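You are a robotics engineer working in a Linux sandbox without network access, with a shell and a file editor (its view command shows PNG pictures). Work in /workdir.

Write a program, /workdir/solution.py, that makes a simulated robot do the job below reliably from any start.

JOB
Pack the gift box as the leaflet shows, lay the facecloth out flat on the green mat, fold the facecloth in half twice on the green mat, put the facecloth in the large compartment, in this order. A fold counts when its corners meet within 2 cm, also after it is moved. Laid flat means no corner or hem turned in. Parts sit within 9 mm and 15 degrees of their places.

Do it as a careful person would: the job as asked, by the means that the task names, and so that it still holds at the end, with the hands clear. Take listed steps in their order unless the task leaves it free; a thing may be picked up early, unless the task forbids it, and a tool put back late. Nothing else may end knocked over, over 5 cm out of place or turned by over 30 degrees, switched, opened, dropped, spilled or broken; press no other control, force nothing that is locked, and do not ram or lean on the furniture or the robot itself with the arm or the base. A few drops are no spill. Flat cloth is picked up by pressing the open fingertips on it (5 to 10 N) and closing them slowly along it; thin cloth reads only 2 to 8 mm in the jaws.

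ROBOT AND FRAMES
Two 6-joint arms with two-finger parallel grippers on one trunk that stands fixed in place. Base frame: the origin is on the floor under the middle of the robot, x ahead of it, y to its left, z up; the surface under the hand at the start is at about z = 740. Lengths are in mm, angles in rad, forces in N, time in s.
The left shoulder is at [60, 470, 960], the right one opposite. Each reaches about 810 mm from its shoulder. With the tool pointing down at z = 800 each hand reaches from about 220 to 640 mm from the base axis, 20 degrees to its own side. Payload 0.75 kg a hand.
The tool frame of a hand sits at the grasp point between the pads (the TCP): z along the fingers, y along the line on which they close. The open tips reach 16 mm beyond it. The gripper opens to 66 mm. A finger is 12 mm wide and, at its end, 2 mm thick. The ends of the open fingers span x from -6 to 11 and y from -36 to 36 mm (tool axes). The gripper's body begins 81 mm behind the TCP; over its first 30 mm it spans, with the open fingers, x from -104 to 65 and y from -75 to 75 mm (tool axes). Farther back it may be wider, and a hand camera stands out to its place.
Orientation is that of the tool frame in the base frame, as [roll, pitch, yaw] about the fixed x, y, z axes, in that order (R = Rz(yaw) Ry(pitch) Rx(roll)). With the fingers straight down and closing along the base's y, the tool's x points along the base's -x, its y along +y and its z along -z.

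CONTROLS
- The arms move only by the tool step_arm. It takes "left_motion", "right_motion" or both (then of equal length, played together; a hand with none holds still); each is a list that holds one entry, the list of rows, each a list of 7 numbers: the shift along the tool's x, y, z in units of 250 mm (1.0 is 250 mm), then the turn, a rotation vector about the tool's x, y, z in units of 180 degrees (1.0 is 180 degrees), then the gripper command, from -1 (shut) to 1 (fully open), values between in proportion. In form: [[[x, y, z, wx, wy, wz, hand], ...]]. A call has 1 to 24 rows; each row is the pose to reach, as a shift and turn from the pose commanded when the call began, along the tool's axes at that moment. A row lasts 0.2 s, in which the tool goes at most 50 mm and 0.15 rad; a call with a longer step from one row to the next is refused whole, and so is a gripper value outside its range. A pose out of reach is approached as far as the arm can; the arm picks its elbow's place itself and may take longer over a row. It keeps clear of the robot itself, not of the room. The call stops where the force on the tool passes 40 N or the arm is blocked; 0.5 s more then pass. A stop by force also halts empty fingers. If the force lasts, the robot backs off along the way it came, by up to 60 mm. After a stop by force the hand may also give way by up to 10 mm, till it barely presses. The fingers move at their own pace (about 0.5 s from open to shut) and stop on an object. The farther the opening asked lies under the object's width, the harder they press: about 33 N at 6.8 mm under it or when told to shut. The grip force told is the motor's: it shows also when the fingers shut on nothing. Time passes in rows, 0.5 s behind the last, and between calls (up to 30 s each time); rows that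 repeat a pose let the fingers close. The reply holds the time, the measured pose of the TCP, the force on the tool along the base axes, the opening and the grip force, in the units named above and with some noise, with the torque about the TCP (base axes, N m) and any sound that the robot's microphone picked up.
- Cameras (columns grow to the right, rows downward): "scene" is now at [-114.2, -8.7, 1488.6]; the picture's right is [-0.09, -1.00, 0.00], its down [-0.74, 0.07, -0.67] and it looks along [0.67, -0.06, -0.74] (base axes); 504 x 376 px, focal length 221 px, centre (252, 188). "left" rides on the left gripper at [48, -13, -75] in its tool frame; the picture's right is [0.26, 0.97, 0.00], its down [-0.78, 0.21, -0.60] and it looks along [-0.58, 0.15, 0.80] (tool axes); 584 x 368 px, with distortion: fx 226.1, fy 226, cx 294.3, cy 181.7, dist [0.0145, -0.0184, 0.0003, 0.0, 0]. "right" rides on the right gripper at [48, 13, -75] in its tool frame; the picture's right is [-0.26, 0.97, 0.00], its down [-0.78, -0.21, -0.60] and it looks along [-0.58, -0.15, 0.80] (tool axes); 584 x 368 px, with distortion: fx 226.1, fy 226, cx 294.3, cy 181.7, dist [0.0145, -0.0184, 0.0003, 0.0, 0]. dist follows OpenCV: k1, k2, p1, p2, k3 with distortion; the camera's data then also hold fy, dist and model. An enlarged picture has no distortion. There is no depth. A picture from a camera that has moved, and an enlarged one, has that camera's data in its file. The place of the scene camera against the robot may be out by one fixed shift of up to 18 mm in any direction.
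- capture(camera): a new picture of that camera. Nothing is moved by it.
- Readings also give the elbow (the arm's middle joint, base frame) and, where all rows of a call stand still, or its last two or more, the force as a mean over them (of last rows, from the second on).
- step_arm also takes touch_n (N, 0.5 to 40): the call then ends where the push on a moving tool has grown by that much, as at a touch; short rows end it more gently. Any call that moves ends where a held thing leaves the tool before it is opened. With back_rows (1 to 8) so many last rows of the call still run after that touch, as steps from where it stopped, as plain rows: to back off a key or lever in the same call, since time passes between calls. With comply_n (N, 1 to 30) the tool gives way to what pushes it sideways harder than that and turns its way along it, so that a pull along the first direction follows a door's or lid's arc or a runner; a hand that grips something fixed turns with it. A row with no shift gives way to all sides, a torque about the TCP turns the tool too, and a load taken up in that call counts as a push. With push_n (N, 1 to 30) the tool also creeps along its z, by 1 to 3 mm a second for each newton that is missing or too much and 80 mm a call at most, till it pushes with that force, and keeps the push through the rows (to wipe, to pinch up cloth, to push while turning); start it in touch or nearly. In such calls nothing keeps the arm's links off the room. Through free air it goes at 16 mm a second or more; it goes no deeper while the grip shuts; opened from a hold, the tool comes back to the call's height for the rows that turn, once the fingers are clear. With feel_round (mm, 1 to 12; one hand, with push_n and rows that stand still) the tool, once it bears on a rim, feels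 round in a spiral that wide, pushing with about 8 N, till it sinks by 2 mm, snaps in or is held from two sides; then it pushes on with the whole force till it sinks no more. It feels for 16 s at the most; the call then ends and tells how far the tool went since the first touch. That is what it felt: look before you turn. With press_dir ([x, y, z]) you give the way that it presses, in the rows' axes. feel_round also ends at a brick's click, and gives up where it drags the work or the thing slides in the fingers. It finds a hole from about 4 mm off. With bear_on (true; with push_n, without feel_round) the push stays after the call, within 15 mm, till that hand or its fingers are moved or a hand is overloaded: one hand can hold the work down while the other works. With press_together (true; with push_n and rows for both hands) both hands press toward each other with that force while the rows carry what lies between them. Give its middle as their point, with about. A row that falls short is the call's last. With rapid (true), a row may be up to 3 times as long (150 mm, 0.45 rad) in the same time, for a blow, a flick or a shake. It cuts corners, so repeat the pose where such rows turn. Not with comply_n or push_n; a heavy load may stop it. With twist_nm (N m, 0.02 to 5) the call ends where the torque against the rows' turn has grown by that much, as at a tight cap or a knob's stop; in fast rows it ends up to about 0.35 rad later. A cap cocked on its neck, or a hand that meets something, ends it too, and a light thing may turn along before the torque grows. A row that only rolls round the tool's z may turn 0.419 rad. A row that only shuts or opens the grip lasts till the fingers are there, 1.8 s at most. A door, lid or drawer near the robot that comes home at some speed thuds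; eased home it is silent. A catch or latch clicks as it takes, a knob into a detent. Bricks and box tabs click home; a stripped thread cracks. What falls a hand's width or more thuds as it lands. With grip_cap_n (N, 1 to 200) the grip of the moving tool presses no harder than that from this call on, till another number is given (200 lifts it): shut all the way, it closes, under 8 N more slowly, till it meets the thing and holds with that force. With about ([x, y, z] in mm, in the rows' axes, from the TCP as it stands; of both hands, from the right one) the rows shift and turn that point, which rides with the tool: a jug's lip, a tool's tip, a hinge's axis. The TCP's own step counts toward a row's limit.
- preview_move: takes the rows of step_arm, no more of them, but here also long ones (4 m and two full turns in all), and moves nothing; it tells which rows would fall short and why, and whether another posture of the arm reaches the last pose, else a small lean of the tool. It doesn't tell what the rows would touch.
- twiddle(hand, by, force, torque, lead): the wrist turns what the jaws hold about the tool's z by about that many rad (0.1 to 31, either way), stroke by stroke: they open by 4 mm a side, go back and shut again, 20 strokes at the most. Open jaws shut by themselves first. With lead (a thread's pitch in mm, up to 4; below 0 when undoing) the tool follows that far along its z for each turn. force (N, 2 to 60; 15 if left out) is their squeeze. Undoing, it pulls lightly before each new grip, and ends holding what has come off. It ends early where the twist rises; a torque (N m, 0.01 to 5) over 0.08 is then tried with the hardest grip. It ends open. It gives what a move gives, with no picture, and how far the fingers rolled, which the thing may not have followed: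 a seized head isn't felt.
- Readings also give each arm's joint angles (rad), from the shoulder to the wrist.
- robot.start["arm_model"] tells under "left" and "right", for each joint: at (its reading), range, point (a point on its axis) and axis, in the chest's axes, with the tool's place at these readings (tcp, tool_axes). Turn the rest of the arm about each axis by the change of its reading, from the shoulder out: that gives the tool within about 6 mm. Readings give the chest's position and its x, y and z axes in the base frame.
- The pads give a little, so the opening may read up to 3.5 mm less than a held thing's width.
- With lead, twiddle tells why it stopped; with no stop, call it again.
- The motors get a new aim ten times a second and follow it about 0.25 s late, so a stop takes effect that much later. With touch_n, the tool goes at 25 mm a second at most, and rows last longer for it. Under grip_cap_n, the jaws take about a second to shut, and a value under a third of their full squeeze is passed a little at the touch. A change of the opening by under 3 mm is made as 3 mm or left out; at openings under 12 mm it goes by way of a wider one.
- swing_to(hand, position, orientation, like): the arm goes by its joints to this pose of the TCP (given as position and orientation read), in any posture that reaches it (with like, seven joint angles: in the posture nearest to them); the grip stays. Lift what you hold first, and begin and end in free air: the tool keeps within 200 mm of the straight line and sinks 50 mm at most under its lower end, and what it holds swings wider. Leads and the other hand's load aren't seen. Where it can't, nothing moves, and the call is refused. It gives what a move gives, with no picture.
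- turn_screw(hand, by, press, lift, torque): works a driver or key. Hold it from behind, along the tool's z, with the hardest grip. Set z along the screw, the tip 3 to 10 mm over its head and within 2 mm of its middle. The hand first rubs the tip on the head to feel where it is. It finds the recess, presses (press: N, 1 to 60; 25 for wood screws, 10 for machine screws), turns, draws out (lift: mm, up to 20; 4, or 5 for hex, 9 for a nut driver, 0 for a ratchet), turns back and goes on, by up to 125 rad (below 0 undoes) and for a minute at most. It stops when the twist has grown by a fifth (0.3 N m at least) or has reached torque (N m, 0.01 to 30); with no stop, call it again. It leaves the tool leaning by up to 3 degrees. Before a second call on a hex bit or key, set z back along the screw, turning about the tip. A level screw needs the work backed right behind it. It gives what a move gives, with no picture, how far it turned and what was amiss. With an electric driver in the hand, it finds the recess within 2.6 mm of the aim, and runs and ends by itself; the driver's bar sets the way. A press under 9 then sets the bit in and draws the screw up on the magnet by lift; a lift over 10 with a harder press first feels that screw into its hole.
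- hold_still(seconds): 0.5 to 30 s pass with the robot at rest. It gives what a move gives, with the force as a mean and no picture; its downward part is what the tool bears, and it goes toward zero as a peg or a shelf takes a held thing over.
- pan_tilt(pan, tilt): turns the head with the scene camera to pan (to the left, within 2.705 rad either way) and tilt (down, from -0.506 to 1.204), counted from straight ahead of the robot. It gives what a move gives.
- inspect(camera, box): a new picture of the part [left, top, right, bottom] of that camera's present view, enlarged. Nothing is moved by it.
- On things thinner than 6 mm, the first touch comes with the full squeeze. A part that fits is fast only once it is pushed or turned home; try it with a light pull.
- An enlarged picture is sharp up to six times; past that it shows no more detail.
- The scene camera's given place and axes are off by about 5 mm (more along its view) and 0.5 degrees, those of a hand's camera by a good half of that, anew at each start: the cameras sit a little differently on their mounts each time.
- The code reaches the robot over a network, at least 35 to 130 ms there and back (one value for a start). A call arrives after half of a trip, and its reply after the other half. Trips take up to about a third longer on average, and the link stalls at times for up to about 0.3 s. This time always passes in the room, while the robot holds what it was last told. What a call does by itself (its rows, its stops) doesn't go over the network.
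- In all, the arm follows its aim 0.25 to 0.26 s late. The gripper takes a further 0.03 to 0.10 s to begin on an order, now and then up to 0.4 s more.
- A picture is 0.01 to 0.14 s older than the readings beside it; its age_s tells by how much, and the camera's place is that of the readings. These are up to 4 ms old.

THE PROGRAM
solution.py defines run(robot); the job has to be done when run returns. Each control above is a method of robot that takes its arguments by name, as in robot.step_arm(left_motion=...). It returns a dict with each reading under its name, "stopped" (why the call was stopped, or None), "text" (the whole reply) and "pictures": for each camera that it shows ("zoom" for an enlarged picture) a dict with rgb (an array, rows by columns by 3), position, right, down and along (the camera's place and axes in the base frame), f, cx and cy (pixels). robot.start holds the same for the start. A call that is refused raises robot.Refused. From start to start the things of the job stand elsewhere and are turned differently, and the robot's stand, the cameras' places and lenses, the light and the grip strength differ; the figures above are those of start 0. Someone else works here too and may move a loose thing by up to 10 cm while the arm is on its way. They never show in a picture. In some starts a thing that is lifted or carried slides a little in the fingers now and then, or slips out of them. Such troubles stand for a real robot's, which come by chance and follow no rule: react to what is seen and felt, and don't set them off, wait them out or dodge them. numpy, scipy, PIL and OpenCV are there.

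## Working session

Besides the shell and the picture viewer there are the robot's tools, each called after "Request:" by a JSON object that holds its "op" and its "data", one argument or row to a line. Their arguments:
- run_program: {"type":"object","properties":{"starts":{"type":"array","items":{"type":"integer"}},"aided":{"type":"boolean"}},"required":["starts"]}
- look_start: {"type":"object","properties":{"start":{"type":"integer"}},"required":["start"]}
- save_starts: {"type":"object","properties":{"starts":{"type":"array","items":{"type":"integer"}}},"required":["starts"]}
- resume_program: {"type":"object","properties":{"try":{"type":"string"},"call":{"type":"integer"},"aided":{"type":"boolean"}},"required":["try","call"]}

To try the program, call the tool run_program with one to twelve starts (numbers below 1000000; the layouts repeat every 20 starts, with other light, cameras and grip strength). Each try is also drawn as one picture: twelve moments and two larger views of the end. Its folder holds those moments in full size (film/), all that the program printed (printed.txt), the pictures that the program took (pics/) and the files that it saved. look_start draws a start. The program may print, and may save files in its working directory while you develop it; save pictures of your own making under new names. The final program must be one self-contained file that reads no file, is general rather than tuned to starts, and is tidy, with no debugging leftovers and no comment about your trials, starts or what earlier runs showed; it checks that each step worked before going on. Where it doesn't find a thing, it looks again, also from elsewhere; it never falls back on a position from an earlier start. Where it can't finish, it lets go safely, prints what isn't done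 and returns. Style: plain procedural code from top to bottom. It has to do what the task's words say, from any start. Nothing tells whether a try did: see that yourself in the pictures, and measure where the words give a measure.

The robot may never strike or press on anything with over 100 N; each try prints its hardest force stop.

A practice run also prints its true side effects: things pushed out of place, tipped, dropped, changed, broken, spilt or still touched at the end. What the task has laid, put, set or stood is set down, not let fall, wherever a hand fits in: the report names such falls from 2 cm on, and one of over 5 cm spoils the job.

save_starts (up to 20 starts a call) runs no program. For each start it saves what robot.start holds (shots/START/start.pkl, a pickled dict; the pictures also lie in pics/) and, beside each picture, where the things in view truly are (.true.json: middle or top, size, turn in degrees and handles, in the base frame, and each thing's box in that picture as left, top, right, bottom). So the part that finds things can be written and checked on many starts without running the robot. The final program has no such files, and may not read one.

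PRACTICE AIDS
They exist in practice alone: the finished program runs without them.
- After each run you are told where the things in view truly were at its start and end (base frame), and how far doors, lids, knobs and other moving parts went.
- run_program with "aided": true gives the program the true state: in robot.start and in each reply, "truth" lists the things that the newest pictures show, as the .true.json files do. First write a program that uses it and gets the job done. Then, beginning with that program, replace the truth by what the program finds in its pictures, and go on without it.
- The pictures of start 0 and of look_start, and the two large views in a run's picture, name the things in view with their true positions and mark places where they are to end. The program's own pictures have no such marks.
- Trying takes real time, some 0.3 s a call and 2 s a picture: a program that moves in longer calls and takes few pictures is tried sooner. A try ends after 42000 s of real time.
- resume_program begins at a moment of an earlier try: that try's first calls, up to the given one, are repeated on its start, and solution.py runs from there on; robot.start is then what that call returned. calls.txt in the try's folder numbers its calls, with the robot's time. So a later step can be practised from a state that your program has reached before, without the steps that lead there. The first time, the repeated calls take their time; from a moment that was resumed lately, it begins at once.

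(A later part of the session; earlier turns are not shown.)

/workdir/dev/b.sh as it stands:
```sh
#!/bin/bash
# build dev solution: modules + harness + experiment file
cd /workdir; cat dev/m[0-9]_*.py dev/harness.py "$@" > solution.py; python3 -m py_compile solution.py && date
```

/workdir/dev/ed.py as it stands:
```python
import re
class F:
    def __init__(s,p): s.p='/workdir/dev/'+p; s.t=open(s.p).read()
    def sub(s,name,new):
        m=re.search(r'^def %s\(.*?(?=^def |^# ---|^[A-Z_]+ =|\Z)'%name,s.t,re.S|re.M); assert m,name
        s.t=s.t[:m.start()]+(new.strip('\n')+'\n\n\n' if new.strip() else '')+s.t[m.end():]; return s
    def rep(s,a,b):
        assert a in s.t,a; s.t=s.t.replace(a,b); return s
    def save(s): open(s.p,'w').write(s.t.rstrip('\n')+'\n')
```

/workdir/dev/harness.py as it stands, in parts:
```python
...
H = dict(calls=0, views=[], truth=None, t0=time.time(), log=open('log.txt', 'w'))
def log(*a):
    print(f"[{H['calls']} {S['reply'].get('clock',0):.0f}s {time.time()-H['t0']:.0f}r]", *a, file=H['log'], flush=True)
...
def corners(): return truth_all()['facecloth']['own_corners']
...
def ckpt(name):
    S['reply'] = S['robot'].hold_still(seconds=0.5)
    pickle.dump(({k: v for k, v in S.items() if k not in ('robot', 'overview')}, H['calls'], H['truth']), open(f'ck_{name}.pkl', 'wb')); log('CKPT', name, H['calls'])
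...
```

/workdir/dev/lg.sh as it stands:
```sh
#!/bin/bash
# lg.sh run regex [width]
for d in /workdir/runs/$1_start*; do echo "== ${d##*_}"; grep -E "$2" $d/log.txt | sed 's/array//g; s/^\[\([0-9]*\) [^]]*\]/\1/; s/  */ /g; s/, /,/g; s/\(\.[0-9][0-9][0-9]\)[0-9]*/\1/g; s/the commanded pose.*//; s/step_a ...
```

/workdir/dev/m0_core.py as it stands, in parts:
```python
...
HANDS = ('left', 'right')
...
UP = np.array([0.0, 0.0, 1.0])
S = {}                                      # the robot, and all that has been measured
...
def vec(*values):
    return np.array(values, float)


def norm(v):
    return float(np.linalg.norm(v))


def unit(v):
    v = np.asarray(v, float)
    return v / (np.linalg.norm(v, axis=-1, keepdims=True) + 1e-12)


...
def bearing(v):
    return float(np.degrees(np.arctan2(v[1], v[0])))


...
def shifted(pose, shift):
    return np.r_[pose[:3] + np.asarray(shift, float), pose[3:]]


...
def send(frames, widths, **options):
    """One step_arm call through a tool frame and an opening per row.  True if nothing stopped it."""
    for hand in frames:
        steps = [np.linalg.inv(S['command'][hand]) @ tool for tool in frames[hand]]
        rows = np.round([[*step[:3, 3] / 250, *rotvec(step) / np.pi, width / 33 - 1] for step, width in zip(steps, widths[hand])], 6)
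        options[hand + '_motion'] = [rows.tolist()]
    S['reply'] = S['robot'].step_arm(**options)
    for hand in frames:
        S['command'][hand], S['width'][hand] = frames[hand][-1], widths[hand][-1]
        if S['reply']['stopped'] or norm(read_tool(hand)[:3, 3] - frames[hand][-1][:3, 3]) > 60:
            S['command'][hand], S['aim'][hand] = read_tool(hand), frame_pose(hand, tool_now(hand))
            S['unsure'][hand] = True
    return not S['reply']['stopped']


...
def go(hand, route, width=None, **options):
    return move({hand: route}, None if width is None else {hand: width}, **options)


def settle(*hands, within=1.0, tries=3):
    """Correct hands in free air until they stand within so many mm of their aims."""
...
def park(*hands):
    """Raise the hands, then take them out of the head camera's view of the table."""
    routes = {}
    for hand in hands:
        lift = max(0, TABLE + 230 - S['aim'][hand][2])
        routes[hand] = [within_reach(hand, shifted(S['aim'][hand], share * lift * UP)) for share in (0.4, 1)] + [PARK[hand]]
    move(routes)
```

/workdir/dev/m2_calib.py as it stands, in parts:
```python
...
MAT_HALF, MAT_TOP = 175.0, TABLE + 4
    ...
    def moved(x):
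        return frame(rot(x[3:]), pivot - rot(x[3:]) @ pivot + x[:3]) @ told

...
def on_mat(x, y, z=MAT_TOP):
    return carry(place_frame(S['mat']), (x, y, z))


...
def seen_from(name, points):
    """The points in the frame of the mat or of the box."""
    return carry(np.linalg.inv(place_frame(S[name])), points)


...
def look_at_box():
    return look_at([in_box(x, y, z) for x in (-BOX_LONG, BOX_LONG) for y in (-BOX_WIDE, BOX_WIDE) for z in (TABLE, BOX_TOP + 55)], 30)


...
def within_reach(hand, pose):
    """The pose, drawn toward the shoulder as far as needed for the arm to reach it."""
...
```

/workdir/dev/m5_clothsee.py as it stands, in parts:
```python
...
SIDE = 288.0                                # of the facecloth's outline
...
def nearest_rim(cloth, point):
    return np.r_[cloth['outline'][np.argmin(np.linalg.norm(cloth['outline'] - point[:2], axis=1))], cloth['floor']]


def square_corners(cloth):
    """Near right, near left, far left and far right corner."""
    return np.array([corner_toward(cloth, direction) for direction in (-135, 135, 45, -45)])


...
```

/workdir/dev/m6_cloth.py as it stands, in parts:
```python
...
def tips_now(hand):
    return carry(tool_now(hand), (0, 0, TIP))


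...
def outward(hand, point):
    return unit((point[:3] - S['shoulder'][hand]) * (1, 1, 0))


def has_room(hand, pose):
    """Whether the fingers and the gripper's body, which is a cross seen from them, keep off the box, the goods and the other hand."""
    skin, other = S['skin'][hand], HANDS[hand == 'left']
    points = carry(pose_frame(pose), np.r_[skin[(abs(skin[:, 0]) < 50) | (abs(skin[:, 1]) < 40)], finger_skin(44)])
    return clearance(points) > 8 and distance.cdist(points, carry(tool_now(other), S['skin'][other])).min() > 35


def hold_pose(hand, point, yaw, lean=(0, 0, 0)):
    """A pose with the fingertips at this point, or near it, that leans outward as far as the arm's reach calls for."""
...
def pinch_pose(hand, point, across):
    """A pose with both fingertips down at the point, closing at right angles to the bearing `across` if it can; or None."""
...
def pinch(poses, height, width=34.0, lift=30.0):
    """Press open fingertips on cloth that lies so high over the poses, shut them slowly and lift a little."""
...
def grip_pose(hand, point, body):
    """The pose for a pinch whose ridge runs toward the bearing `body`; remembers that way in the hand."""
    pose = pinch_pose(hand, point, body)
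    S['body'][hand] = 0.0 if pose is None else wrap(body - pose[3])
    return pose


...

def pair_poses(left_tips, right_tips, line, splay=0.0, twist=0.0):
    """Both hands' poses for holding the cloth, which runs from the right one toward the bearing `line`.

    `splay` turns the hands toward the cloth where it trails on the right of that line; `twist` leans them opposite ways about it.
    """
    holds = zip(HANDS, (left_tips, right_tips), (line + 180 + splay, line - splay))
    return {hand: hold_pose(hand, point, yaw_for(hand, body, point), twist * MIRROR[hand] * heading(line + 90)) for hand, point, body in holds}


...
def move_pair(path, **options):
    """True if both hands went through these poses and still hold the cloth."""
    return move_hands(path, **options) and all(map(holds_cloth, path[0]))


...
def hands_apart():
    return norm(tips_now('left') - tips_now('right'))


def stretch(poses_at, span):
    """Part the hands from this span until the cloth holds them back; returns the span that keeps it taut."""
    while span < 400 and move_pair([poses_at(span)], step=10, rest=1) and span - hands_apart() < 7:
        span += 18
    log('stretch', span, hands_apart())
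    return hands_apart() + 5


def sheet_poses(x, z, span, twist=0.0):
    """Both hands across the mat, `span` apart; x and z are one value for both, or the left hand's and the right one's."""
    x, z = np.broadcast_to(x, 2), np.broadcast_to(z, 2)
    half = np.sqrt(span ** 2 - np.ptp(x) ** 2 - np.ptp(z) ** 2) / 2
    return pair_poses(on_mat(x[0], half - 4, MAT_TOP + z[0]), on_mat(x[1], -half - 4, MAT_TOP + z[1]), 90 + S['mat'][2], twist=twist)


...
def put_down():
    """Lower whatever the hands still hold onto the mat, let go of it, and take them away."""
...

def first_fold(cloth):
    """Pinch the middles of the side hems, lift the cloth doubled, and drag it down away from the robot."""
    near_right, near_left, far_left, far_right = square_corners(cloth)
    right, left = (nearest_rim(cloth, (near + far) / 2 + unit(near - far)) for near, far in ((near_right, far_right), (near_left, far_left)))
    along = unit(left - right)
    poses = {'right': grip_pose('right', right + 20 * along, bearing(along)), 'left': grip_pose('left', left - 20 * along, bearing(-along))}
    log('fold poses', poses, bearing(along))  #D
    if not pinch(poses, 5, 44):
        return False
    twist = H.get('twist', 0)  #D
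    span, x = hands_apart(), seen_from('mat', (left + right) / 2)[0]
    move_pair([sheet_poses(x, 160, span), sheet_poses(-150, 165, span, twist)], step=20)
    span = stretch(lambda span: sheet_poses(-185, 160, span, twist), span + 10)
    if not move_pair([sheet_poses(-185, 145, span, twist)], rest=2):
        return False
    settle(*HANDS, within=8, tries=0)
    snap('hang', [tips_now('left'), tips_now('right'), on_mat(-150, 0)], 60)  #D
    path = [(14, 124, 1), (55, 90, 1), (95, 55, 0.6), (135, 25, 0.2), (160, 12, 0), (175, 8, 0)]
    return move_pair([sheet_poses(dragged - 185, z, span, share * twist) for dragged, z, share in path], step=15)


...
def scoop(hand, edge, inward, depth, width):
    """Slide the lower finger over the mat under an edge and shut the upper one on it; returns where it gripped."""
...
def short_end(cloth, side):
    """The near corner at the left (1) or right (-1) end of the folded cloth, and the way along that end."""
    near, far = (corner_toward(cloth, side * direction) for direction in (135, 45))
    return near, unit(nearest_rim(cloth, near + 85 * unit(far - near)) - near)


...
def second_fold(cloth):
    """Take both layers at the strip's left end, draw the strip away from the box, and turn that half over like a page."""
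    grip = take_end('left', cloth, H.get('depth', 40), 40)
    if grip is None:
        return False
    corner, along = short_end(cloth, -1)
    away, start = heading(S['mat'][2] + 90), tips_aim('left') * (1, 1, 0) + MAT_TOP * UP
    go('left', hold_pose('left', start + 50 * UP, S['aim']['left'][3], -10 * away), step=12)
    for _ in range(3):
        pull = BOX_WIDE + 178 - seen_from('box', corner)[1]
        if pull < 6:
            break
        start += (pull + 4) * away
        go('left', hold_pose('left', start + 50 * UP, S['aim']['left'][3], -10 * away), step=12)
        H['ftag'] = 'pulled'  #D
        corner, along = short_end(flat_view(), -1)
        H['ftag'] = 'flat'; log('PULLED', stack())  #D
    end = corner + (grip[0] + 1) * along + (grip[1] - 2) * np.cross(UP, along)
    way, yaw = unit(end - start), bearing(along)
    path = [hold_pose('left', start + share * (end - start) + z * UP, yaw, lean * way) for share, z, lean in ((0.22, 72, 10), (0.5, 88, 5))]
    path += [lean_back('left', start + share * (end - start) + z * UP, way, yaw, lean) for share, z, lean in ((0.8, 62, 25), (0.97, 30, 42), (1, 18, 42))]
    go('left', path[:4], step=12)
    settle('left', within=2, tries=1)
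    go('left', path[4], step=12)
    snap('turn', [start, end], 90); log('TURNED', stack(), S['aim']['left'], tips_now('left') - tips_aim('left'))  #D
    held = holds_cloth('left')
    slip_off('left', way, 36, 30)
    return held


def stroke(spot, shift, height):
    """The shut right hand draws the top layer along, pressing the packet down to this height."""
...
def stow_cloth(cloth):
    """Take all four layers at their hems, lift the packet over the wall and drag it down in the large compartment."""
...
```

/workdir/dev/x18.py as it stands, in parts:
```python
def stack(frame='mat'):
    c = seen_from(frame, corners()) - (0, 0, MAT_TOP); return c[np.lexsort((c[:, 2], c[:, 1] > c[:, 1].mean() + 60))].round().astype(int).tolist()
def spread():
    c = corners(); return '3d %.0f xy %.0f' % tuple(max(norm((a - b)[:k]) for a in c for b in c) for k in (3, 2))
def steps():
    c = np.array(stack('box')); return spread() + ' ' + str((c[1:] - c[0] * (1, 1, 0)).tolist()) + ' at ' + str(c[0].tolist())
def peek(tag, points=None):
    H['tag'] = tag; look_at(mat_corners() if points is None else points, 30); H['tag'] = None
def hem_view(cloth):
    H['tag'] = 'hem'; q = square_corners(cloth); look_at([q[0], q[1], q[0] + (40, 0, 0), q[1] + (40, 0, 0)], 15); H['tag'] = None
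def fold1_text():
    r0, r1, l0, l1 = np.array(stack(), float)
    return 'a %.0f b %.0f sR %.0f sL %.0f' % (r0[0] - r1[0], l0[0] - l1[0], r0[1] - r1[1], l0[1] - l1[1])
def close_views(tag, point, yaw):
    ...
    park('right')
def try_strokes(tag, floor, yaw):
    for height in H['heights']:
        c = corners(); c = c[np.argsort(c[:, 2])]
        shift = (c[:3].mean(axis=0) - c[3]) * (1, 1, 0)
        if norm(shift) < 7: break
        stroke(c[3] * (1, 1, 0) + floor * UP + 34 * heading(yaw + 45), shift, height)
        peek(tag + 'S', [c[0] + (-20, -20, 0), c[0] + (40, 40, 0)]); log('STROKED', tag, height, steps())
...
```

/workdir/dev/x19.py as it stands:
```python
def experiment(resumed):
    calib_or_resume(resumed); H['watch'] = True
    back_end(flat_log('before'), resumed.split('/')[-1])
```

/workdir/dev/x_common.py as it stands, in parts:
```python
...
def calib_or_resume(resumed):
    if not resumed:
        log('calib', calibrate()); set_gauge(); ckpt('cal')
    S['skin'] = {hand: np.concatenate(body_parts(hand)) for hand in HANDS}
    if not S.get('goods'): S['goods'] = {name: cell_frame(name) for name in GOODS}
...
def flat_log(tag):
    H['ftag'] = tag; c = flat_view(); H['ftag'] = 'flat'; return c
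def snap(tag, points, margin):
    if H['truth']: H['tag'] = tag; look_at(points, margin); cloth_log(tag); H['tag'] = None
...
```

```bash
cd /workdir; dev/lg.sh 042 'STACK|PULLED|TAKE|ACCEPT|STROKED|stroke|CLOSE|force' 150 | sed -E 's/(TAKE [a-z]+ [0-9.]+ stayed [0-9.]+ [0-9.]+ [0-9.]+).*/\1/'
```

```text
== start1
309 ACCEPT 0.99 [[-170,-134,3],[112,-153,10],[117,135,3],[-160,148,15]]
329 STACK1 True twist 30 a 6 b 8 sR 1 sL -1 [[-139,-146,3],[-145,-147,8],[-133,140,3],[-141,141,20]]
343 TAKE left 2.9 stayed 0.0 54.098 46.324
346 PULLED [[-170,-51,3],[-122,-111,3],[-140,120,3],[-152,203,70]]
348 PULLED [[-170,33,3],[-119,-28,3],[-137,166,4],[-152,285,70]]
357 STACK2 True 3d 207 xy 207 [[51,-61,3],[28,-20,11],[69,145,5]] at [-165,343,3]
377 TAKE right 7.8 stayed 0.0 57.935 42.282
386 STACK3 True 3d 215 xy 215 [[-12,39,12],[-17,68,38],[-5,215,13]] at [-145,-64,5]
398 stroke 17 [11.4 16.6 -0. ] lag [-0.2 -0.3 0.1] [-3.7,-4.9,1.9]
402 STROKED box 17 3d 214 xy 214 [[-11,38,9],[-17,67,35],[-5,214,13]] at [-145,-64,5]
406 stroke 13 [11.8 16.9 -0. ] lag [-1.4 0.2 -2.9] [-5.1,-4.3,1.4]
410 STROKED box 13 3d 214 xy 214 [[-11,39,9],[-17,67,35],[-6,214,13]] at [-145,-64,5]
414 stroke 10 [11.4 17.3 -0. ] lag [ 1.2 0.9 -0.8] [-5.1,-5.3,2.8]
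418 STROKED box 10 3d 199 xy 199 [[-5,40,9],[-13,66,22],[0,199,15]] at [-149,-47,5]
 cloth = flatten_cloth(); log('ACCEPT',lies_open(),stack()); ckpt('fine%d' % k); out.append(back_end(cloth,'',k))
== start10
140 ACCEPT 1.0 [[118,-156,3],[-168,-147,4],[112,129,3],[-169,135,9]]
159 STACK1 True twist 0 a 6 b 10 sR -2 sL -5 [[-141,-148,5],[-147,-146,11],[-137,137,5],[-147,142,15]]
173 TAKE left 6.5 stayed 0.0 54.552 45.755
176 PULLED [[-152,-40,5],[-158,-38,11],[-118,225,49],[-139,226,73]]
178 PULLED [[-153,-24,5],[-159,-21,11],[-118,241,48],[-139,242,73]]
186 STACK2 True 3d 22 xy 18 [[-7,2,11],[-4,-3,16],[5,13,22]] at [-175,282,5]
206 TAKE right 11.2 stayed 0.0 51.591 45.134
215 STACK3 True 3d 24 xy 19 [[-6,-5,8],[-7,-3,14],[-3,14,21]] at [-134,-67,2]
227 stroke 17 [ -1.5 -16.7 -0. ] lag [ 0.1 -1.9 0.5] [3.0,3.6,-2.0]
230 STROKED box 17 3d 25 xy 20 [[-6,-7,9],[-6,-4,16],[-4,13,22]] at [-131,-80,2]
233 stroke 13 [ -0.1 -17. -0. ] lag [-0.2 -3.1 -0.9] [3.4,4.0,-0.5]
236 STROKED box 13 3d 23 xy 16 [[-5,-4,10],[-5,-4,16],[-5,12,21]] at [-130,-94,2]
239 CLOSE right 1 [ 361.3 -292.1 770. 32.1 -12.7 -8. ] stroke
240 stroke 10 [ 0.6 -15. -0. ] lag [-1.3 -2.2 -1.6] [3.8,6.0,-0.2]
240 CLOSE right 1 [ 361.3 -292.1 778.3 32.1 -12.7 -8. ] stroke
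243 STROKED box 10 3d 22 xy 12 [[-5,-2,9],[-5,-2,15],[-4,10,21]] at [-129,-103,2]
347 ACCEPT 1.0 [[119,-154,3],[-164,-154,3],[123,135,3],[-162,123,11]]
366 STACK1 True twist 30 a 7 b 0 sR 3 sL 4 [[-142,-147,5],[-149,-150,10],[-147,141,3],[-147,137,15]]
380 TAKE left 7.1 stayed 0.0 52.141 45.011
383 PULLED [[-153,-30,6],[-159,-29,10],[-132,231,59],[-148,203,93]]
390 STACK2 True 3d 21 xy 12 [[-7,0,8],[-9,-2,14],[-6,10,22]] at [-175,276,4]
410 TAKE right 8.7 stayed 0.0 55.313 45.292
419 STACK3 True 3d 23 xy 17 [[-10,-3,5],[-15,-6,9],[-14,8,18]] at [-126,-55,2]
431 stroke 17 [ 5.6 -11.4 -0. ] lag [-0.1 -2. -0.5] [2.6,4.3,-1.7]
434 STROKED box 17 3d 25 xy 17 [[-9,-2,5],[-15,-7,11],[-14,8,20]] at [-119,-65,2]
437 stroke 13 [ 5.9 -11.7 -0. ] lag [ 0.3 -1.6 -2. ] [2.7,5.0,-0.7]
440 STROKED box 13 3d 24 xy 16 [[-9,-3,5],[-13,-7,11],[-14,7,20]] at [-112,-75,2]
444 stroke 10 [ 6.6 -10.4 -0. ] lag [ 2.1 -2.8 -1.9] [-4.1,1.2,5.6]
447 STROKED box 10 3d 25 xy 16 [[-10,-3,5],[-12,-8,12],[-14,7,21]] at [-106,-82,2]
607 ACCEPT 1.0 [[123,-143,3],[-161,-148,5],[113,145,3],[-164,134,16]]
627 STACK1 True twist 0 a 11 b 5 sR 3 sL 3 [[-130,-144,4],[-141,-147,10],[-135,142,5],[-140,139,22]]
642 TAKE left 6.2 stayed 0.0 53.963 43.234
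645 PULLED [[-143,-48,6],[-156,-39,9],[-123,219,55],[-135,202,97]]
647 PULLED [[-146,-29,6],[-158,-20,9],[-122,238,55],[-134,220,98]]
655 STACK2 True 3d 29 xy 22 [[-12,10,6],[-4,-6,8],[4,15,27]] at [-168,276,4]
675 TAKE right 10.2 stayed 0.0 55.047 45.725
684 STACK3 True 3d 32 xy 24 [[14,3,2],[7,-8,5],[6,15,26]] at [-138,-53,2]
697 stroke 17 [ 0.9 -17.3 -0. ] lag [-0.6 -1.6 0.1] [2.8,4.1,-1.7]
700 STROKED box 17 3d 32 xy 23 [[14,4,2],[8,-7,5],[4,16,27]] at [-133,-69,2]
703 stroke 13 [ 3.2 -16.7 -0. ] lag [-0.2 -1.3 -2.1] [3.0,4.4,-1.4]
706 STROKED box 13 3d 32 xy 23 [[-14,-4,3],[-5,-11,5],[-12,11,27]] at [-111,-80,2]
710 stroke 10 [ 5.2 -16. -0. ] lag [ 0.2 -4.9 -3. ] [2.5,5.5,0.8]
713 STROKED box 10 3d 30 xy 21 [[-14,-5,3],[-5,-11,6],[-13,9,27]] at [-104,-92,2]
 cloth = flatten_cloth(); log('ACCEPT',lies_open(),stack()); ckpt('fine%d' % k); out.append(back_end(cloth,'',k))
== start16
127 ACCEPT 1.0 [[122,-151,3],[-163,-148,8],[118,135,4],[-166,136,7]]
146 STACK1 True twist 0 a 3 b 2 sR -2 sL -3 [[-141,-147,9],[-144,-145,16],[-139,140,5],[-141,143,13]]
160 TAKE left 8.9 stayed 0.0 55.662 48.397
163 PULLED [[-147,-78,10],[-151,-72,16],[-125,200,29],[-130,197,56]]
165 PULLED [[-148,-62,10],[-153,-56,16],[-125,215,28],[-130,213,55]]
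173 STACK2 True 3d 64 xy 43 [[-5,4,12],[-7,2,18],[11,41,56]] at [-164,286,8]
193 TAKE right 12.2 stayed 0.0 52.657 49.508
202 STACK3 True 3d 28 xy 24 [[-6,-3,8],[-10,0,13],[-11,20,19]] at [-121,-65,2]
214 stroke 17 [ 5.7 -21. -0. ] lag [ 1.4 -1. -1.2] [4.2,4.2,-2.7]
217 STROKED box 17 3d 27 xy 22 [[-6,-3,9],[-10,-1,14],[-12,18,19]] at [-114,-77,3]
221 stroke 13 [ 6.7 -19.3 -0. ] lag [ 0. -3.3 -1.8] [3.1,5.0,-2.0]
224 STROKED box 13 3d 27 xy 22 [[-5,-4,9],[-9,-2,14],[-14,16,20]] at [-104,-93,3]
227 CLOSE right -4 [ 361.7 -278.4 769.5 27.5 -5.3 -2.8] stroke
228 stroke 10 [ 9.3 -18. -0. ] lag [ 0.6 -3.1 -1.1] [0.3,3.3,1.4]
228 CLOSE right 5 [ 371.1 -296.4 777.9 27.5 -5.3 -2.8] stroke
231 STROKED box 10 3d 23 xy 12 [[-2,0,18],[-9,8,20],[-5,0,26]] at [-100,-98,4]
497 ACCEPT 1.0 [[126,-137,3],[-161,-147,5],[112,149,3],[-167,138,17]]
517 STACK1 True twist 30 a 8 b 7 sR -1 sL 2 [[-127,-147,4],[-135,-146,10],[-132,141,3],[-139,139,22]]
530 TAKE left 6.7 stayed 0.0 52.025 46.646
533 PULLED [[-127,-80,4],[-135,-77,10],[-126,187,56],[-137,187,69]]
535 PULLED [[-127,-68,4],[-135,-65,10],[-125,199,56],[-136,198,69]]
544 STACK2 True 3d 33 xy 27 [[-19,6,9],[-8,3,9],[-12,24,23]] at [-143,280,4]
562 TAKE right 11.5 stayed 0.0 52.799 42.998
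571 STACK3 True 3d 36 xy 25 [[-11,-5,18],[-18,-3,21],[-17,18,31]] at [-119,-63,5]
584 stroke 17 [ 7.3 -20.7 -0. ] lag [-0.6 -0.8 -1.1] [3.7,3.0,-2.6]
587 STROKED box 17 3d 38 xy 28 [[-13,-6,10],[-21,-3,13],[-23,16,28]] at [-103,-82,2]
590 stroke 13 [ 11.7 -19. -0. ] lag [ 0.9 -1.9 -0.5] [-1.5,2.8,3.2]
593 STROKED box 13 3d 38 xy 29 [[-16,-1,11],[-24,-1,13],[-26,12,27]] at [-90,-97,2]
596 CLOSE right -5 [ 364.6 -284.8 769.9 45. -8.5 -8.5] stroke
597 stroke 10 [ 12.7 -12.7 -0. ] lag [-1. -5.4 -2.1] [-5.2,0.0,2.9]
597 CLOSE right 3 [ 377.3 -297.5 778.2 45. -8.5 -8.5] stroke
600 STROKED box 10 3d 39 xy 29 [[-20,0,25],[-26,8,27],[-29,0,28]] at [-77,-98,2]
 cloth = flatten_cloth(); log('ACCEPT',lies_open(),stack()); ckpt('fine%d' % k); out.append(back_end(cloth,'',k))
== start4
338 ACCEPT 0.98 [[134,-140,3],[-154,-135,6],[119,146,3],[-159,142,13]]
341 CLOSE right 5 [418.9 62.3 771.1 92.2 -0.8 21. ] pinch
359 STACK1 True twist 30 a 7 b 0 sR -6 sL -6 [[-146,-147,3],[-153,-141,10],[-146,139,6],[-146,145,17]]
373 TAKE left 8.1 stayed 0.0 45.832 44.031
376 PULLED [[-163,-45,3],[-170,-38,10],[-139,214,58],[-142,217,65]]
378 PULLED [[-165,-27,3],[-171,-20,10],[-140,232,58],[-143,235,65]]
387 STACK2 True 3d 23 xy 18 [[-7,7,9],[-3,-4,16],[-3,14,21]] at [-180,287,3]
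407 TAKE right 13.7 stayed 0.0 49.161 41.030
416 STACK3 True 3d 24 xy 18 [[-12,-6,2],[-10,-11,7],[-16,6,19]] at [-134,-58,2]
429 stroke 17 [ 8.7 -11.7 -0. ] lag [ 0.4 -3.4 -4.1] [2.7,5.1,-2.6]
432 STROKED box 17 3d 24 xy 18 [[13,8,3],[2,-6,7],[-4,11,19]] at [-139,-72,2]
436 stroke 13 [ 9. -10.3 -0. ] lag [ 1.8 -3.1 -2.4] [2.4,4.9,0.7]
439 STROKED box 13 3d 26 xy 19 [[-12,-8,2],[-11,-15,7],[-18,2,20]] at [-118,-72,2]
443 stroke 10 [10.3 -9.7 -0. ] lag [ 2.9 -4.3 -3.6] [-3.7,1.0,6.0]
446 STROKED box 10 3d 27 xy 20 [[-13,-10,2],[-11,-16,7],[-20,0,20]] at [-107,-78,2]
639 ACCEPT 1.0 [[-162,-149,3],[122,-138,8],[110,151,3],[-167,130,21]]
659 STACK1 True twist 0 a 7 b 30 sR 14 sL 15 [[-144,-132,3],[-151,-146,6],[-113,154,3],[-143,139,20]]
673 TAKE left 6.2 stayed 0.0 48.249 44.514
676 PULLED [[-153,-32,3],[-161,-45,6],[-111,198,59],[-137,178,92]]
678 PULLED [[-154,-15,3],[-162,-28,6],[-112,215,59],[-138,195,92]]
686 STACK2 True 3d 32 xy 27 [[-8,-13,6],[-15,-7,8],[12,-7,26]] at [-169,298,3]
705 TAKE right 9.8 stayed 0.0 51.658 47.943
714 STACK3 True 3d 28 xy 28 [[14,0,2],[24,15,2],[18,4,23]] at [-131,-65,2]
 cloth = flatten_cloth(); log('ACCEPT',lies_open(),stack()); ckpt('fine%d' % k); out.append(back_end(cloth,'',k))
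```

```bash
cd /workdir
grep CKPT runs/042_start16/log.txt runs/042_start10/log.txt | awk '{printf "%s %s %s %s; ", substr($1,1,16),$3,$5,$6}'; cat > dev/x22.py <<'E'
def press_slide(hand, spot, shift, height, pin=None):
    pose = pinch_pose(hand, spot + height * UP, bearing(shift) + 90)
    go(hand, [within_reach(hand, shifted(pose, z * UP)) for z in (60, 15)], 0, step=40, turn=7.5)
    settle(hand, within=1.0, tries=2)
    go(hand, pose, step=4, rest=1); z0 = tips_now(hand)[2] - MAT_TOP; f0 = S['reply'][hand + '_ft_force'][2]; p0 = tips_now(hand)
    go(hand, shifted(pose, shift), step=4, rest=1); z1 = tips_now(hand)[2] - MAT_TOP; moved = tips_now(hand) - p0
    peek('held'); held = fold1_text()
    go(hand, [within_reach(hand, shifted(pose, shift + z * UP)) for z in (25, 60)], step=12)
    peek('after'); log('SLID', hand, height, shift[:2], 'z %.1f %.1f' % (z0, z1), f0, 'moved', moved[:2], '|', held, '|', fold1_text(), stack())
def experiment(resumed):
    calib_or_resume(resumed); cloth = flat_log('before'); log('SLID', fold1_text(), stack())
    def spot(k, x, y):
        c = corners(); c = c[np.lexsort((c[:, 2], c[:, 1] > c[:, 1].mean() + 60))]
        return c[k] * (1, 1, 0) + (x, y, MAT_TOP)
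    for h in (10, 7, 4):
        press_slide('right', spot(1, 35, 35), vec(0, -10, 0), h)
    press_slide('right', spot(1, 35, 35), vec(0, 20, 0), 7)
    press_slide('right', spot(1, 35, 35), vec(8, -10, 0), 7)
    press_slide('right', spot(1, 35, 140), vec(0, -10, 0), 7)
    park('right')
    press_slide('left', spot(3, 35, -45), vec(-8, -10, 0), 7)
    press_slide('left', spot(3, 35, -45), vec(0, 12, 0), 7)
    press_slide('left', spot(3, 45, -140), vec(0, -12, 0), 7)
E
dev/b.sh dev/x_common.py dev/x18.py dev/x22.py
```

```text
runs/042_start16 60r] cal 39; runs/042_start16 486r] fine0 128; runs/042_start16 696r] fold10 148; runs/042_start16 818r] fold20 181; runs/042_start16 945r] boxed0 211; runs/042_start16 2628r] fine1 498; runs/042_start16 2787r] fold11 519; runs/042_start16 2928r] fold21 552; runs/042_start16 3066r] boxed1 580; runs/042_start10 58r] cal 39; runs/042_start10 553r] fine0 141; runs/042_start10 728r] fold10 161; runs/042_start10 851r] fold20 194; runs/042_start10 988r] boxed0 224; runs/042_start10 1660r] fine1 348; runs/042_start10 1846r] fold11 368; runs/042_start10 1973r] fold21 398; runs/042_start10 2135r] boxed1 428; runs/042_start10 3225r] fine2 608; runs/042_start10 3412r] fold12 629; runs/042_start10 3541r] fold22 663; runs/042_start10 3675r] boxed2 693; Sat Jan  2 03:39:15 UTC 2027
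```

Request:
{"op": "resume_program", "data": {
  "try": "042_start16",
  "call": 148,
  "aided": true
}}

```text
start 16: the program ran to its end; ended at 349 s after 71 calls; force stops 0; side effects: none; picture: runs/043_start16/film.png
truly, at the start (base frame, mm): gift box middle [451.0, -225.0, 760.0], turned -90.0 degrees; squid can middle [551.0, -403.0, 790.0], turned -120.0 degrees; meat loaf can middle [334.0, -422.0, 790.0], turned -95.0 degrees; bean can middle [464.0, -379.0, 790.0], turned 140.0 degrees; soap pack middle [429.0, -491.0, 790.0], turned -104.0 degrees; candle pack middle [332.0, -579.0, 795.0], turned 114.0 degrees; coffee pack middle [580.0, -493.0, 791.0], turned -88.0 degrees; biscuit pack middle [488.0, -570.0, 790.0], turned 167.0 degrees; facecloth middle [441.0, 70.0, 767.0], its own corners [[419.0, 136.0, 762.0], [474.0, 85.0, 746.0], [503.0, 119.0, 782.0], [326.0, 0.0, 748.0]], 23% lying open; green mat top [436.0, 120.0, 744.0], turned -92.0 degrees; large compartment top [384.0, -225.0, 743.0], turned -90.0 degrees; green mat middle [436.0, 120.0, 742.0], turned -92.0 degrees; gift goods board middle [451.0, -445.0, 743.0], turned -90.0 degrees
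truly, at the end (base frame, mm): gift box middle [451.0, -225.0, 760.0], turned -90.0 degrees; squid can middle [551.0, -403.0, 790.0], turned -120.0 degrees; meat loaf can middle [334.0, -422.0, 790.0], turned -95.0 degrees; bean can middle [464.0, -379.0, 790.0], turned 140.0 degrees; soap pack middle [429.0, -491.0, 790.0], turned -104.0 degrees; candle pack middle [332.0, -579.0, 795.0], turned 114.0 degrees; coffee pack middle [580.0, -493.0, 791.0], turned -88.0 degrees; biscuit pack middle [488.0, -570.0, 790.0], turned 167.0 degrees; facecloth middle [359.0, 118.0, 750.0], its own corners [[293.0, 259.0, 757.0], [290.0, -20.0, 760.0], [292.0, -22.0, 754.0], [300.0, 260.0, 748.0]], 51% lying open; green mat top [436.0, 120.0, 744.0], turned -92.0 degrees; large compartment top [384.0, -225.0, 743.0], turned -90.0 degrees; green mat middle [436.0, 120.0, 742.0], turned -92.0 degrees; gift goods board middle [451.0, -445.0, 743.0], turned -90.0 degrees
```

```bash
cd /workdir; dev/lg.sh 043 'SLID|Error|STOP' 220
```

```text
== start16
149 SLID a 3 b 2 sR -2 sL -3 [[-141,-147,9],[-144,-145,16],[-139,140,5],[-141,143,13]]
157 SLID right 10 [ 0. -10.] z 13.1 12.9 2.6 moved [-0.5 -9.3] | a 5 b 2 sR 0 sL -3 | a 4 b 2 sR -1 sL -3 [[-141,-146,9],[-145,-145,16],[-139,140,5],[-141,143,13]]
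165 SLID right 7 [ 0. -10.] z 6.7 7.8 3.7 moved [ 0.3 -8.3] | a 4 b 3 sR 0 sL -2 | a 4 b 3 sR -1 sL -2 [[-141,-147,9],[-145,-146,16],[-139,140,5],[-142,142,13]]
173 SLID right 4 [ 0. -10.] z 5.9 6.7 4.0 moved [-1.2 -7.5] | a 5 b 4 sR 1 sL -2 | a 4 b 3 sR -1 sL -2 [[-141,-147,9],[-145,-146,16],[-139,140,5],[-142,142,13]]
180 SLID right 7 [ 0. 20.] z 7.2 7.6 3.2 moved [ 2.9 18.7] | a 3 b 3 sR -9 sL -2 | a 5 b 3 sR -7 sL -2 [[-140,-145,10],[-145,-138,14],[-139,140,5],[-142,142,13]]
186 SLID right 7 [ 8. -10.] z 7.9 7.6 2.3 moved [ 7.1 -9.1] | a 2 b 3 sR -2 sL -2 | a 2 b 3 sR -1 sL -2 [[-140,-145,10],[-142,-144,16],[-139,140,5],[-142,142,13]]
193 SLID right 7 [ 0. -10.] z 12.9 12.3 3.3 moved [-1.6 -9.3] | a 2 b 4 sR -1 sL -1 | a 2 b 4 sR -1 sL -1 [[-140,-145,10],[-142,-144,16],[-139,140,5],[-143,141,13]]
203 SLID left 7 [ -8. -10.] z 8.3 9.1 5.9 moved [-1.7 -7.7] | a 2 b 3 sR -1 sL 1 | a 2 b 5 sR -1 sL 2 [[-140,-145,10],[-142,-144,16],[-140,137,5],[-145,135,14]]
211 SLID left 7 [ 0. 12.] z 9.1 9.6 4.8 moved [-1.1 9.9] | a 2 b 6 sR -1 sL -2 | a 2 b 6 sR -1 sL -3 [[-140,-145,10],[-142,-144,16],[-140,138,5],[-146,141,13]]
219 SLID left 7 [ 0. -12.] z 8.8 9.1 6.8 moved [ 4.6 -9.3] | a 2 b 7 sR -1 sL 2 | a 2 b 7 sR -1 sL 2 [[-140,-145,10],[-142,-144,16],[-140,137,4],[-147,135,13]]
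```

```bash
cd /workdir; python3 - <<'E'
s=open('dev/x22.py').read()
s=s[:s.index("    for h in (10, 7, 4)")]+'''    for h in (1, -2):
        press_slide('right', spot(1, 35, 35), vec(0, -12, 0), h)
    press_slide('right', spot(1, 35, 35), vec(0, 14, 0), -1)
    press_slide('right', spot(1, 35, 35), vec(10, -12, 0), -1)
    press_slide('right', spot(1, 35, 140), vec(0, -14, 0), -1)
    park('right')
    press_slide('left', spot(3, 35, -45), vec(0, 14, 0), -1)
    press_slide('left', spot(3, 45, -140), vec(0, -14, 0), -1)
'''
s=s.replace("settle(hand, within=1.0, tries=2)","settle(hand, within=1.5, tries=1)")
open('dev/x22.py','w').write(s)
E
dev/b.sh dev/x_common.py dev/x18.py dev/x22.py
```

```text
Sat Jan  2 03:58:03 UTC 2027
```

Request:
{"op": "resume_program", "data": {
  "try": "042_start16",
  "call": 148,
  "aided": true
}}

```text
start 16: the program ran to its end; ended at 330 s after 52 calls; force stops 0; side effects: none; picture: runs/044_start16/film.png
truly, at the start (base frame, mm): gift box middle [451.0, -225.0, 760.0], turned -90.0 degrees; squid can middle [551.0, -403.0, 790.0], turned -120.0 degrees; meat loaf can middle [334.0, -422.0, 790.0], turned -95.0 degrees; bean can middle [464.0, -379.0, 790.0], turned 140.0 degrees; soap pack middle [429.0, -491.0, 790.0], turned -104.0 degrees; candle pack middle [332.0, -579.0, 795.0], turned 114.0 degrees; coffee pack middle [580.0, -493.0, 791.0], turned -88.0 degrees; biscuit pack middle [488.0, -570.0, 790.0], turned 167.0 degrees; facecloth middle [441.0, 70.0, 767.0], its own corners [[419.0, 136.0, 762.0], [474.0, 85.0, 746.0], [503.0, 119.0, 782.0], [326.0, 0.0, 748.0]], 23% lying open; green mat top [436.0, 120.0, 744.0], turned -92.0 degrees; large compartment top [384.0,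 -225.0, 743.0], turned -90.0 degrees; green mat middle [436.0, 120.0, 742.0], turned -92.0 degrees; gift goods board middle [451.0, -445.0, 743.0], turned -90.0 degrees
truly, at the end (base frame, mm): gift box middle [451.0, -225.0, 760.0], turned -90.0 degrees; squid can middle [551.0, -403.0, 790.0], turned -120.0 degrees; meat loaf can middle [334.0, -422.0, 790.0], turned -95.0 degrees; bean can middle [464.0, -379.0, 790.0], turned 140.0 degrees; soap pack middle [429.0, -491.0, 790.0], turned -104.0 degrees; candle pack middle [332.0, -579.0, 795.0], turned 114.0 degrees; coffee pack middle [580.0, -493.0, 791.0], turned -88.0 degrees; biscuit pack middle [488.0, -570.0, 790.0], turned 167.0 degrees; facecloth middle [357.0, 115.0, 750.0], its own corners [[279.0, 246.0, 755.0], [291.0, -30.0, 761.0], [292.0, -24.0, 750.0], [300.0, 262.0, 749.0]], 51% lying open; green mat top [436.0, 120.0, 744.0], turned -92.0 degrees; large compartment top [384.0, -225.0, 743.0], turned -90.0 degrees; green mat middle [436.0, 120.0, 742.0], turned -92.0 degrees; gift goods board middle [451.0, -445.0, 743.0], turned -90.0 degrees
```

```bash
cd /workdir; dev/lg.sh 044 'SLID|Error|STOP' 220
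```

```text
== start16
149 SLID a 3 b 2 sR -2 sL -3 [[-141,-147,9],[-144,-145,16],[-139,140,5],[-141,143,13]]
156 SLID right 1 [ 0. -12.] z 4.4 5.5 8.4 moved [-2.2 -6.7] | a 4 b 5 sR 0 sL 1 | a 5 b 5 sR 0 sL 0 [[-141,-148,9],[-146,-148,16],[-139,140,4],[-144,140,13]]
163 SLID right -2 [ 0. -12.] z 4.4 5.2 9.7 moved [-0.8 -5.8] | a 2 b 9 sR 3 sL 7 | a 4 b 9 sR 4 sL 7 [[-141,-149,6],[-145,-153,18],[-139,140,4],[-148,133,13]]
170 SLID right -1 [ 0. 14.] z 4.6 4.5 7.7 moved [ 4. 11.4] | a 3 b 9 sR 1 sL 7 | a 3 b 9 sR 3 sL 7 [[-141,-145,7],[-144,-148,15],[-139,140,4],[-148,133,13]]
177 SLID right -1 [ 10. -12.] z 4.5 5.1 10.4 moved [ 1.6 -2.2] | a 3 b 9 sR 2 sL 7 | a 2 b 9 sR 7 sL 7 [[-139,-147,7],[-141,-154,18],[-139,140,4],[-148,133,13]]
184 SLID right -1 [ 0. -14.] z 9.4 9.9 5.5 moved [ -2.1 -12.4] | a 2 b 18 sR 7 sL 21 | a 2 b 17 sR 7 sL 20 [[-139,-147,6],[-141,-154,17],[-141,137,5],[-158,117,12]]
193 SLID left -1 [ 0. 14.] z 7.0 8.1 20.8 moved [-0.8 1.8] | a 2 b 19 sR 7 sL 20 | a 1 b 20 sR 7 sL 17 [[-140,-147,6],[-141,-154,17],[-140,139,5],[-160,122,12]]
200 SLID left -1 [ 0. -14.] z 7.6 7.2 16.3 moved [ 3.4 -5.6] | a 1 b 20 sR 7 sL 18 | a 1 b 20 sR 7 sL 17 [[-140,-147,6],[-141,-154,17],[-140,139,5],[-160,122,11]]
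```

```bash
cd /workdir
cd dev; cat > /tmp/e.py <<'E'
from ed import F
f=F('m0_core.py')
f.rep("if S['reply']['stopped'] or norm(read_tool","if S['reply']['stopped'] or 'push_n' in options or norm(read_tool")
f.save()
f=F('m6_cloth.py')
old=open('m6_cloth.041.bak').read()
def src(name):
    i=old.index('def %s('%name); j=old.index('\n\n\ndef ',i); return old[i:j]+'\n'
f.sub('pair_poses',src('pair_poses')); f.sub('sheet_poses',src('sheet_poses'))
f.sub('first_fold','''def first_fold(cloth):
    """Pinch the middles of the side hems, lift the cloth doubled, and drag it down away from the robot."""
    near_right, near_left, far_left, far_right = square_corners(cloth)
    right, left = (nearest_rim(cloth, far + (SIDE / 2 - 1) * unit(near - far)) for near, far in ((near_right, far_right), (near_left, far_left)))
    along = unit(left - right)
    poses = {'right': grip_pose('right', right + 20 * along, bearing(along)), 'left': grip_pose('left', left - 20 * along, bearing(-along))}
    log('fold poses', poses, bearing(along))  #D
    if not pinch(poses, 5, 44):
        return False
    span, x = hands_apart(), seen_from('mat', (left + right) / 2)[0]
    move_pair([sheet_poses(x, 160, span), sheet_poses(-150, 160, span)], step=20)
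    span = stretch(lambda span: sheet_poses(-185, 150, span), span + 10)
    if not move_pair([sheet_poses(-185, 145, span)], rest=2):
        return False
    settle(*HANDS, within=8, tries=0)
    snap('hang', [tips_now('left'), tips_now('right'), on_mat(-150, 0)], 60)  #D
    path = [(14, 124), (55, 90), (95, 55), (135, 25), (160, 12), (175, 8)]
    return move_pair([sheet_poses(dragged - 185, z, span) for dragged, z in path], step=15)
''')
f.sub('stroke','''def stroke(spot, shift, press):
    """The shut right hand presses on the cloth at this spot and draws it along."""
    out = bearing(outward('right', spot))
    poses = (hold_pose('right', spot + shift, out + turn) for turn in (0, -30, 30, -60, 60, -90, 90))
    pose = next((shifted(pose, -shift) for pose in poses if has_room('right', pose)), None)
    if pose is None:
        return
    go('right', [within_reach('right', shifted(pose, z * UP)) for z in (110, 25)], 0, step=40, turn=7.5)
    settle('right', within=2, tries=1)
    go('right', pose, step=8)
    rest = S['aim']['right']
    go('right', rest, rest=3, push_n=press)
    start, way = tips_now('right'), unit(shift)
    log('pressed', start - spot, S['reply']['right_ft_force'])  #D
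    for _ in range(4):
        left_over = norm(shift) - (tips_now('right') - start) @ way
        if left_over < 2.5:
            break
        go('right', shifted(S['aim']['right'], (left_over + 4) * way), step=4, push_n=press)
        log('stroke', tips_now('right') - start, S['reply']['right_ft_force'])  #D
    go('right', [within_reach('right', shifted(S['aim']['right'], z * UP)) for z in (30, 110)], step=12)
    S['width']['right'] = 66.0
    park('right')
''')
f.rep("H.get('depth', 40)","H.get('depth', 34)")
f.rep("(grip[1] - 2) * np.cross(UP, along)","(grip[1] - H.get('further', 10)) * np.cross(UP, along)")
f.rep("start += (pull + 4) * away","start += (pull + 15) * away")
f.save()
E
PYTHONPATH=. python3 /tmp/e.py; cd ..; python3 - <<'E'
s=open('dev/x18.py').read()
s=s[:s.index("def try_strokes")]+'''def pre_shift(cloth, where, shift, press):
    corner, along = short_end(cloth, -1); inward = np.cross(UP, along)
    stroke(corner + where[0] * along + where[1] * inward + 8 * UP, shift[0] * along + shift[1] * inward, press)
    cloth = flat_log('shifted'); log('SHIFTED', where, shift, press, fold1_text(), stack()); hem_view(cloth); return cloth
def back_end(cloth, resumed, k=''):
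    if 'fold' not in resumed:
        ok = first_fold(cloth); peek('laid'); log('HELD1', fold1_text()); put_down(); cloth = flat_log('fold1'); log('STACK1', ok, fold1_text(), stack()); hem_view(cloth); ckpt('fold1%s' % k)
        if not ok or not 0.5 < cloth['area'] / SIDE ** 2 < 0.58: return 'f1'
    if 'fold2' not in resumed:
        for p in H['shifts']: cloth = pre_shift(cloth, *p)
        ok = second_fold(cloth); put_down(); cloth = flat_log('fold2'); log('STACK2', ok, steps()); before = spread()
        if not ok or cloth['area'] / SIDE ** 2 > 0.33: return 'f2'
        if H.get('stop'): return
        close_views('packet', short_end(cloth, -1)[0] + (12, 12, 12), S['mat'][2]); ckpt('fold2%s' % k)
    ok = stow_cloth(cloth); put_down(); H['tag'] = 'stowed'; look_at_box(); H['tag'] = None; log('STACK3', ok, steps())
    close_views('boxed', corners().mean(axis=0) + (10, 10, 0), S['box'][2]); ckpt('boxed%s' % k)
    return before + '>' + spread()
'''
open('dev/x18.py','w').write(s)
open('dev/x19.py','w').write('''def experiment(resumed):
    calib_or_resume(resumed); H['watch'] = True; H['stop'] = True
    H['shifts'] = [((105, 25), (12, 0), 4), ((70, 25), (8, -6), 4)]
    back_end(flat_log('before'), resumed)
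''')
E
dev/b.sh dev/x_common.py dev/x18.py dev/x19.py
```

```text
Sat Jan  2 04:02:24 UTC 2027
```

Request:
{"op": "resume_program", "data": {
  "try": "042_start16",
  "call": 148,
  "aided": true
}}

```text
start 16: the program ran to its end; ended at 345 s after 50 calls; force stops 0; side effects: none; picture: runs/045_start16/film.png
truly, at the start (base frame, mm): gift box middle [451.0, -225.0, 760.0], turned -90.0 degrees; squid can middle [551.0, -403.0, 790.0], turned -120.0 degrees; meat loaf can middle [334.0, -422.0, 790.0], turned -95.0 degrees; bean can middle [464.0, -379.0, 790.0], turned 140.0 degrees; soap pack middle [429.0, -491.0, 790.0], turned -104.0 degrees; candle pack middle [332.0, -579.0, 795.0], turned 114.0 degrees; coffee pack middle [580.0, -493.0, 791.0], turned -88.0 degrees; biscuit pack middle [488.0, -570.0, 790.0], turned 167.0 degrees; facecloth middle [441.0, 70.0, 767.0], its own corners [[419.0, 136.0, 762.0], [474.0, 85.0, 746.0], [503.0, 119.0, 782.0], [326.0, 0.0, 748.0]], 23% lying open; green mat top [436.0, 120.0, 744.0], turned -92.0 degrees; large compartment top [384.0, -225.0, 743.0], turned -90.0 degrees; green mat middle [436.0, 120.0, 742.0], turned -92.0 degrees; gift goods board middle [451.0, -445.0, 743.0], turned -90.0 degrees
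truly, at the end (base frame, mm): gift box middle [451.0, -225.0, 760.0], turned -90.0 degrees; squid can middle [551.0, -403.0, 790.0], turned -120.0 degrees; meat loaf can middle [334.0, -422.0, 790.0], turned -95.0 degrees; bean can middle [464.0, -379.0, 790.0], turned 140.0 degrees; soap pack middle [429.0, -491.0, 790.0], turned -104.0 degrees; candle pack middle [332.0, -579.0, 795.0], turned 114.0 degrees; coffee pack middle [580.0, -493.0, 791.0], turned -88.0 degrees; biscuit pack middle [488.0, -570.0, 790.0], turned 167.0 degrees; facecloth middle [357.0, 181.0, 761.0], its own corners [[347.0, 68.0, 755.0], [292.0, 145.0, 757.0], [354.0, 58.0, 755.0], [266.0, 242.0, 753.0]], 26% lying open; green mat top [436.0, 120.0, 744.0], turned -92.0 degrees; large compartment top [384.0, -225.0, 743.0], turned -90.0 degrees; gift goods board middle [451.0, -445.0, 743.0], turned -90.0 degrees
```

```bash
cd /workdir; dev/lg.sh 045 'SHIFTED|pressed|stroke|Error|STOP|STACK|TAKE|PULLED|TURNED|scoop in' 200
```

```text
== start16
153 pressed [ 1.9 1.2 -2.6] [-4.8,-6.0,7.4]
154 stroke [17.6 6.9 4.1] [-8.4,-9.2,1.4]
158 SHIFTED (105,25) (12,0) 4 a 2 b 2 sR 0 sL -3 [[-140,-145,10],[-142,-145,16],[-139,140,5],[-141,143,13]]
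164 pressed [ 0.7 -0.7 -2.6] [-5.7,-9.3,4.1]
165 stroke [ 3.5 2.5 -0.1] [3.0,7.9,2.1]
166 stroke [28.1 -6.7 10.1] [4.5,5.4,-0.7]
170 SHIFTED (70,25) (8,-6) 4 a -4 b 2 sR -1 sL -3 [[-140,-145,11],[-136,-144,15],[-139,140,5],[-141,143,13]]
177 scoop in [-1.4 1.3 -2. ] [-2.2,1.1,1.1]
183 TAKE left 4.8 stayed 0.0 53.973 43.557 [[-139,-145,11],[-137,-143,16],[-122,122,53],[-132,124,78]]
186 PULLED [[-118,-137,13],[-159,-58,15],[-149,137,5],[-134,208,68]]
188 PULLED [[-80,-63,13],[-146,22,15],[-170,193,2],[-136,291,68]]
193 TURNED [[-79,-63,12],[-146,22,14],[-100,-40,29],[-174,116,22]] [390.9 105.8 775.4 21.8 -3.2 32.8] [-1.7 4.2 -3.1]
198 STACK2 True 3d 204 xy 204 [[7,-10,11],[-55,77,13],[-81,174,9]] at [-103,293,11]
```

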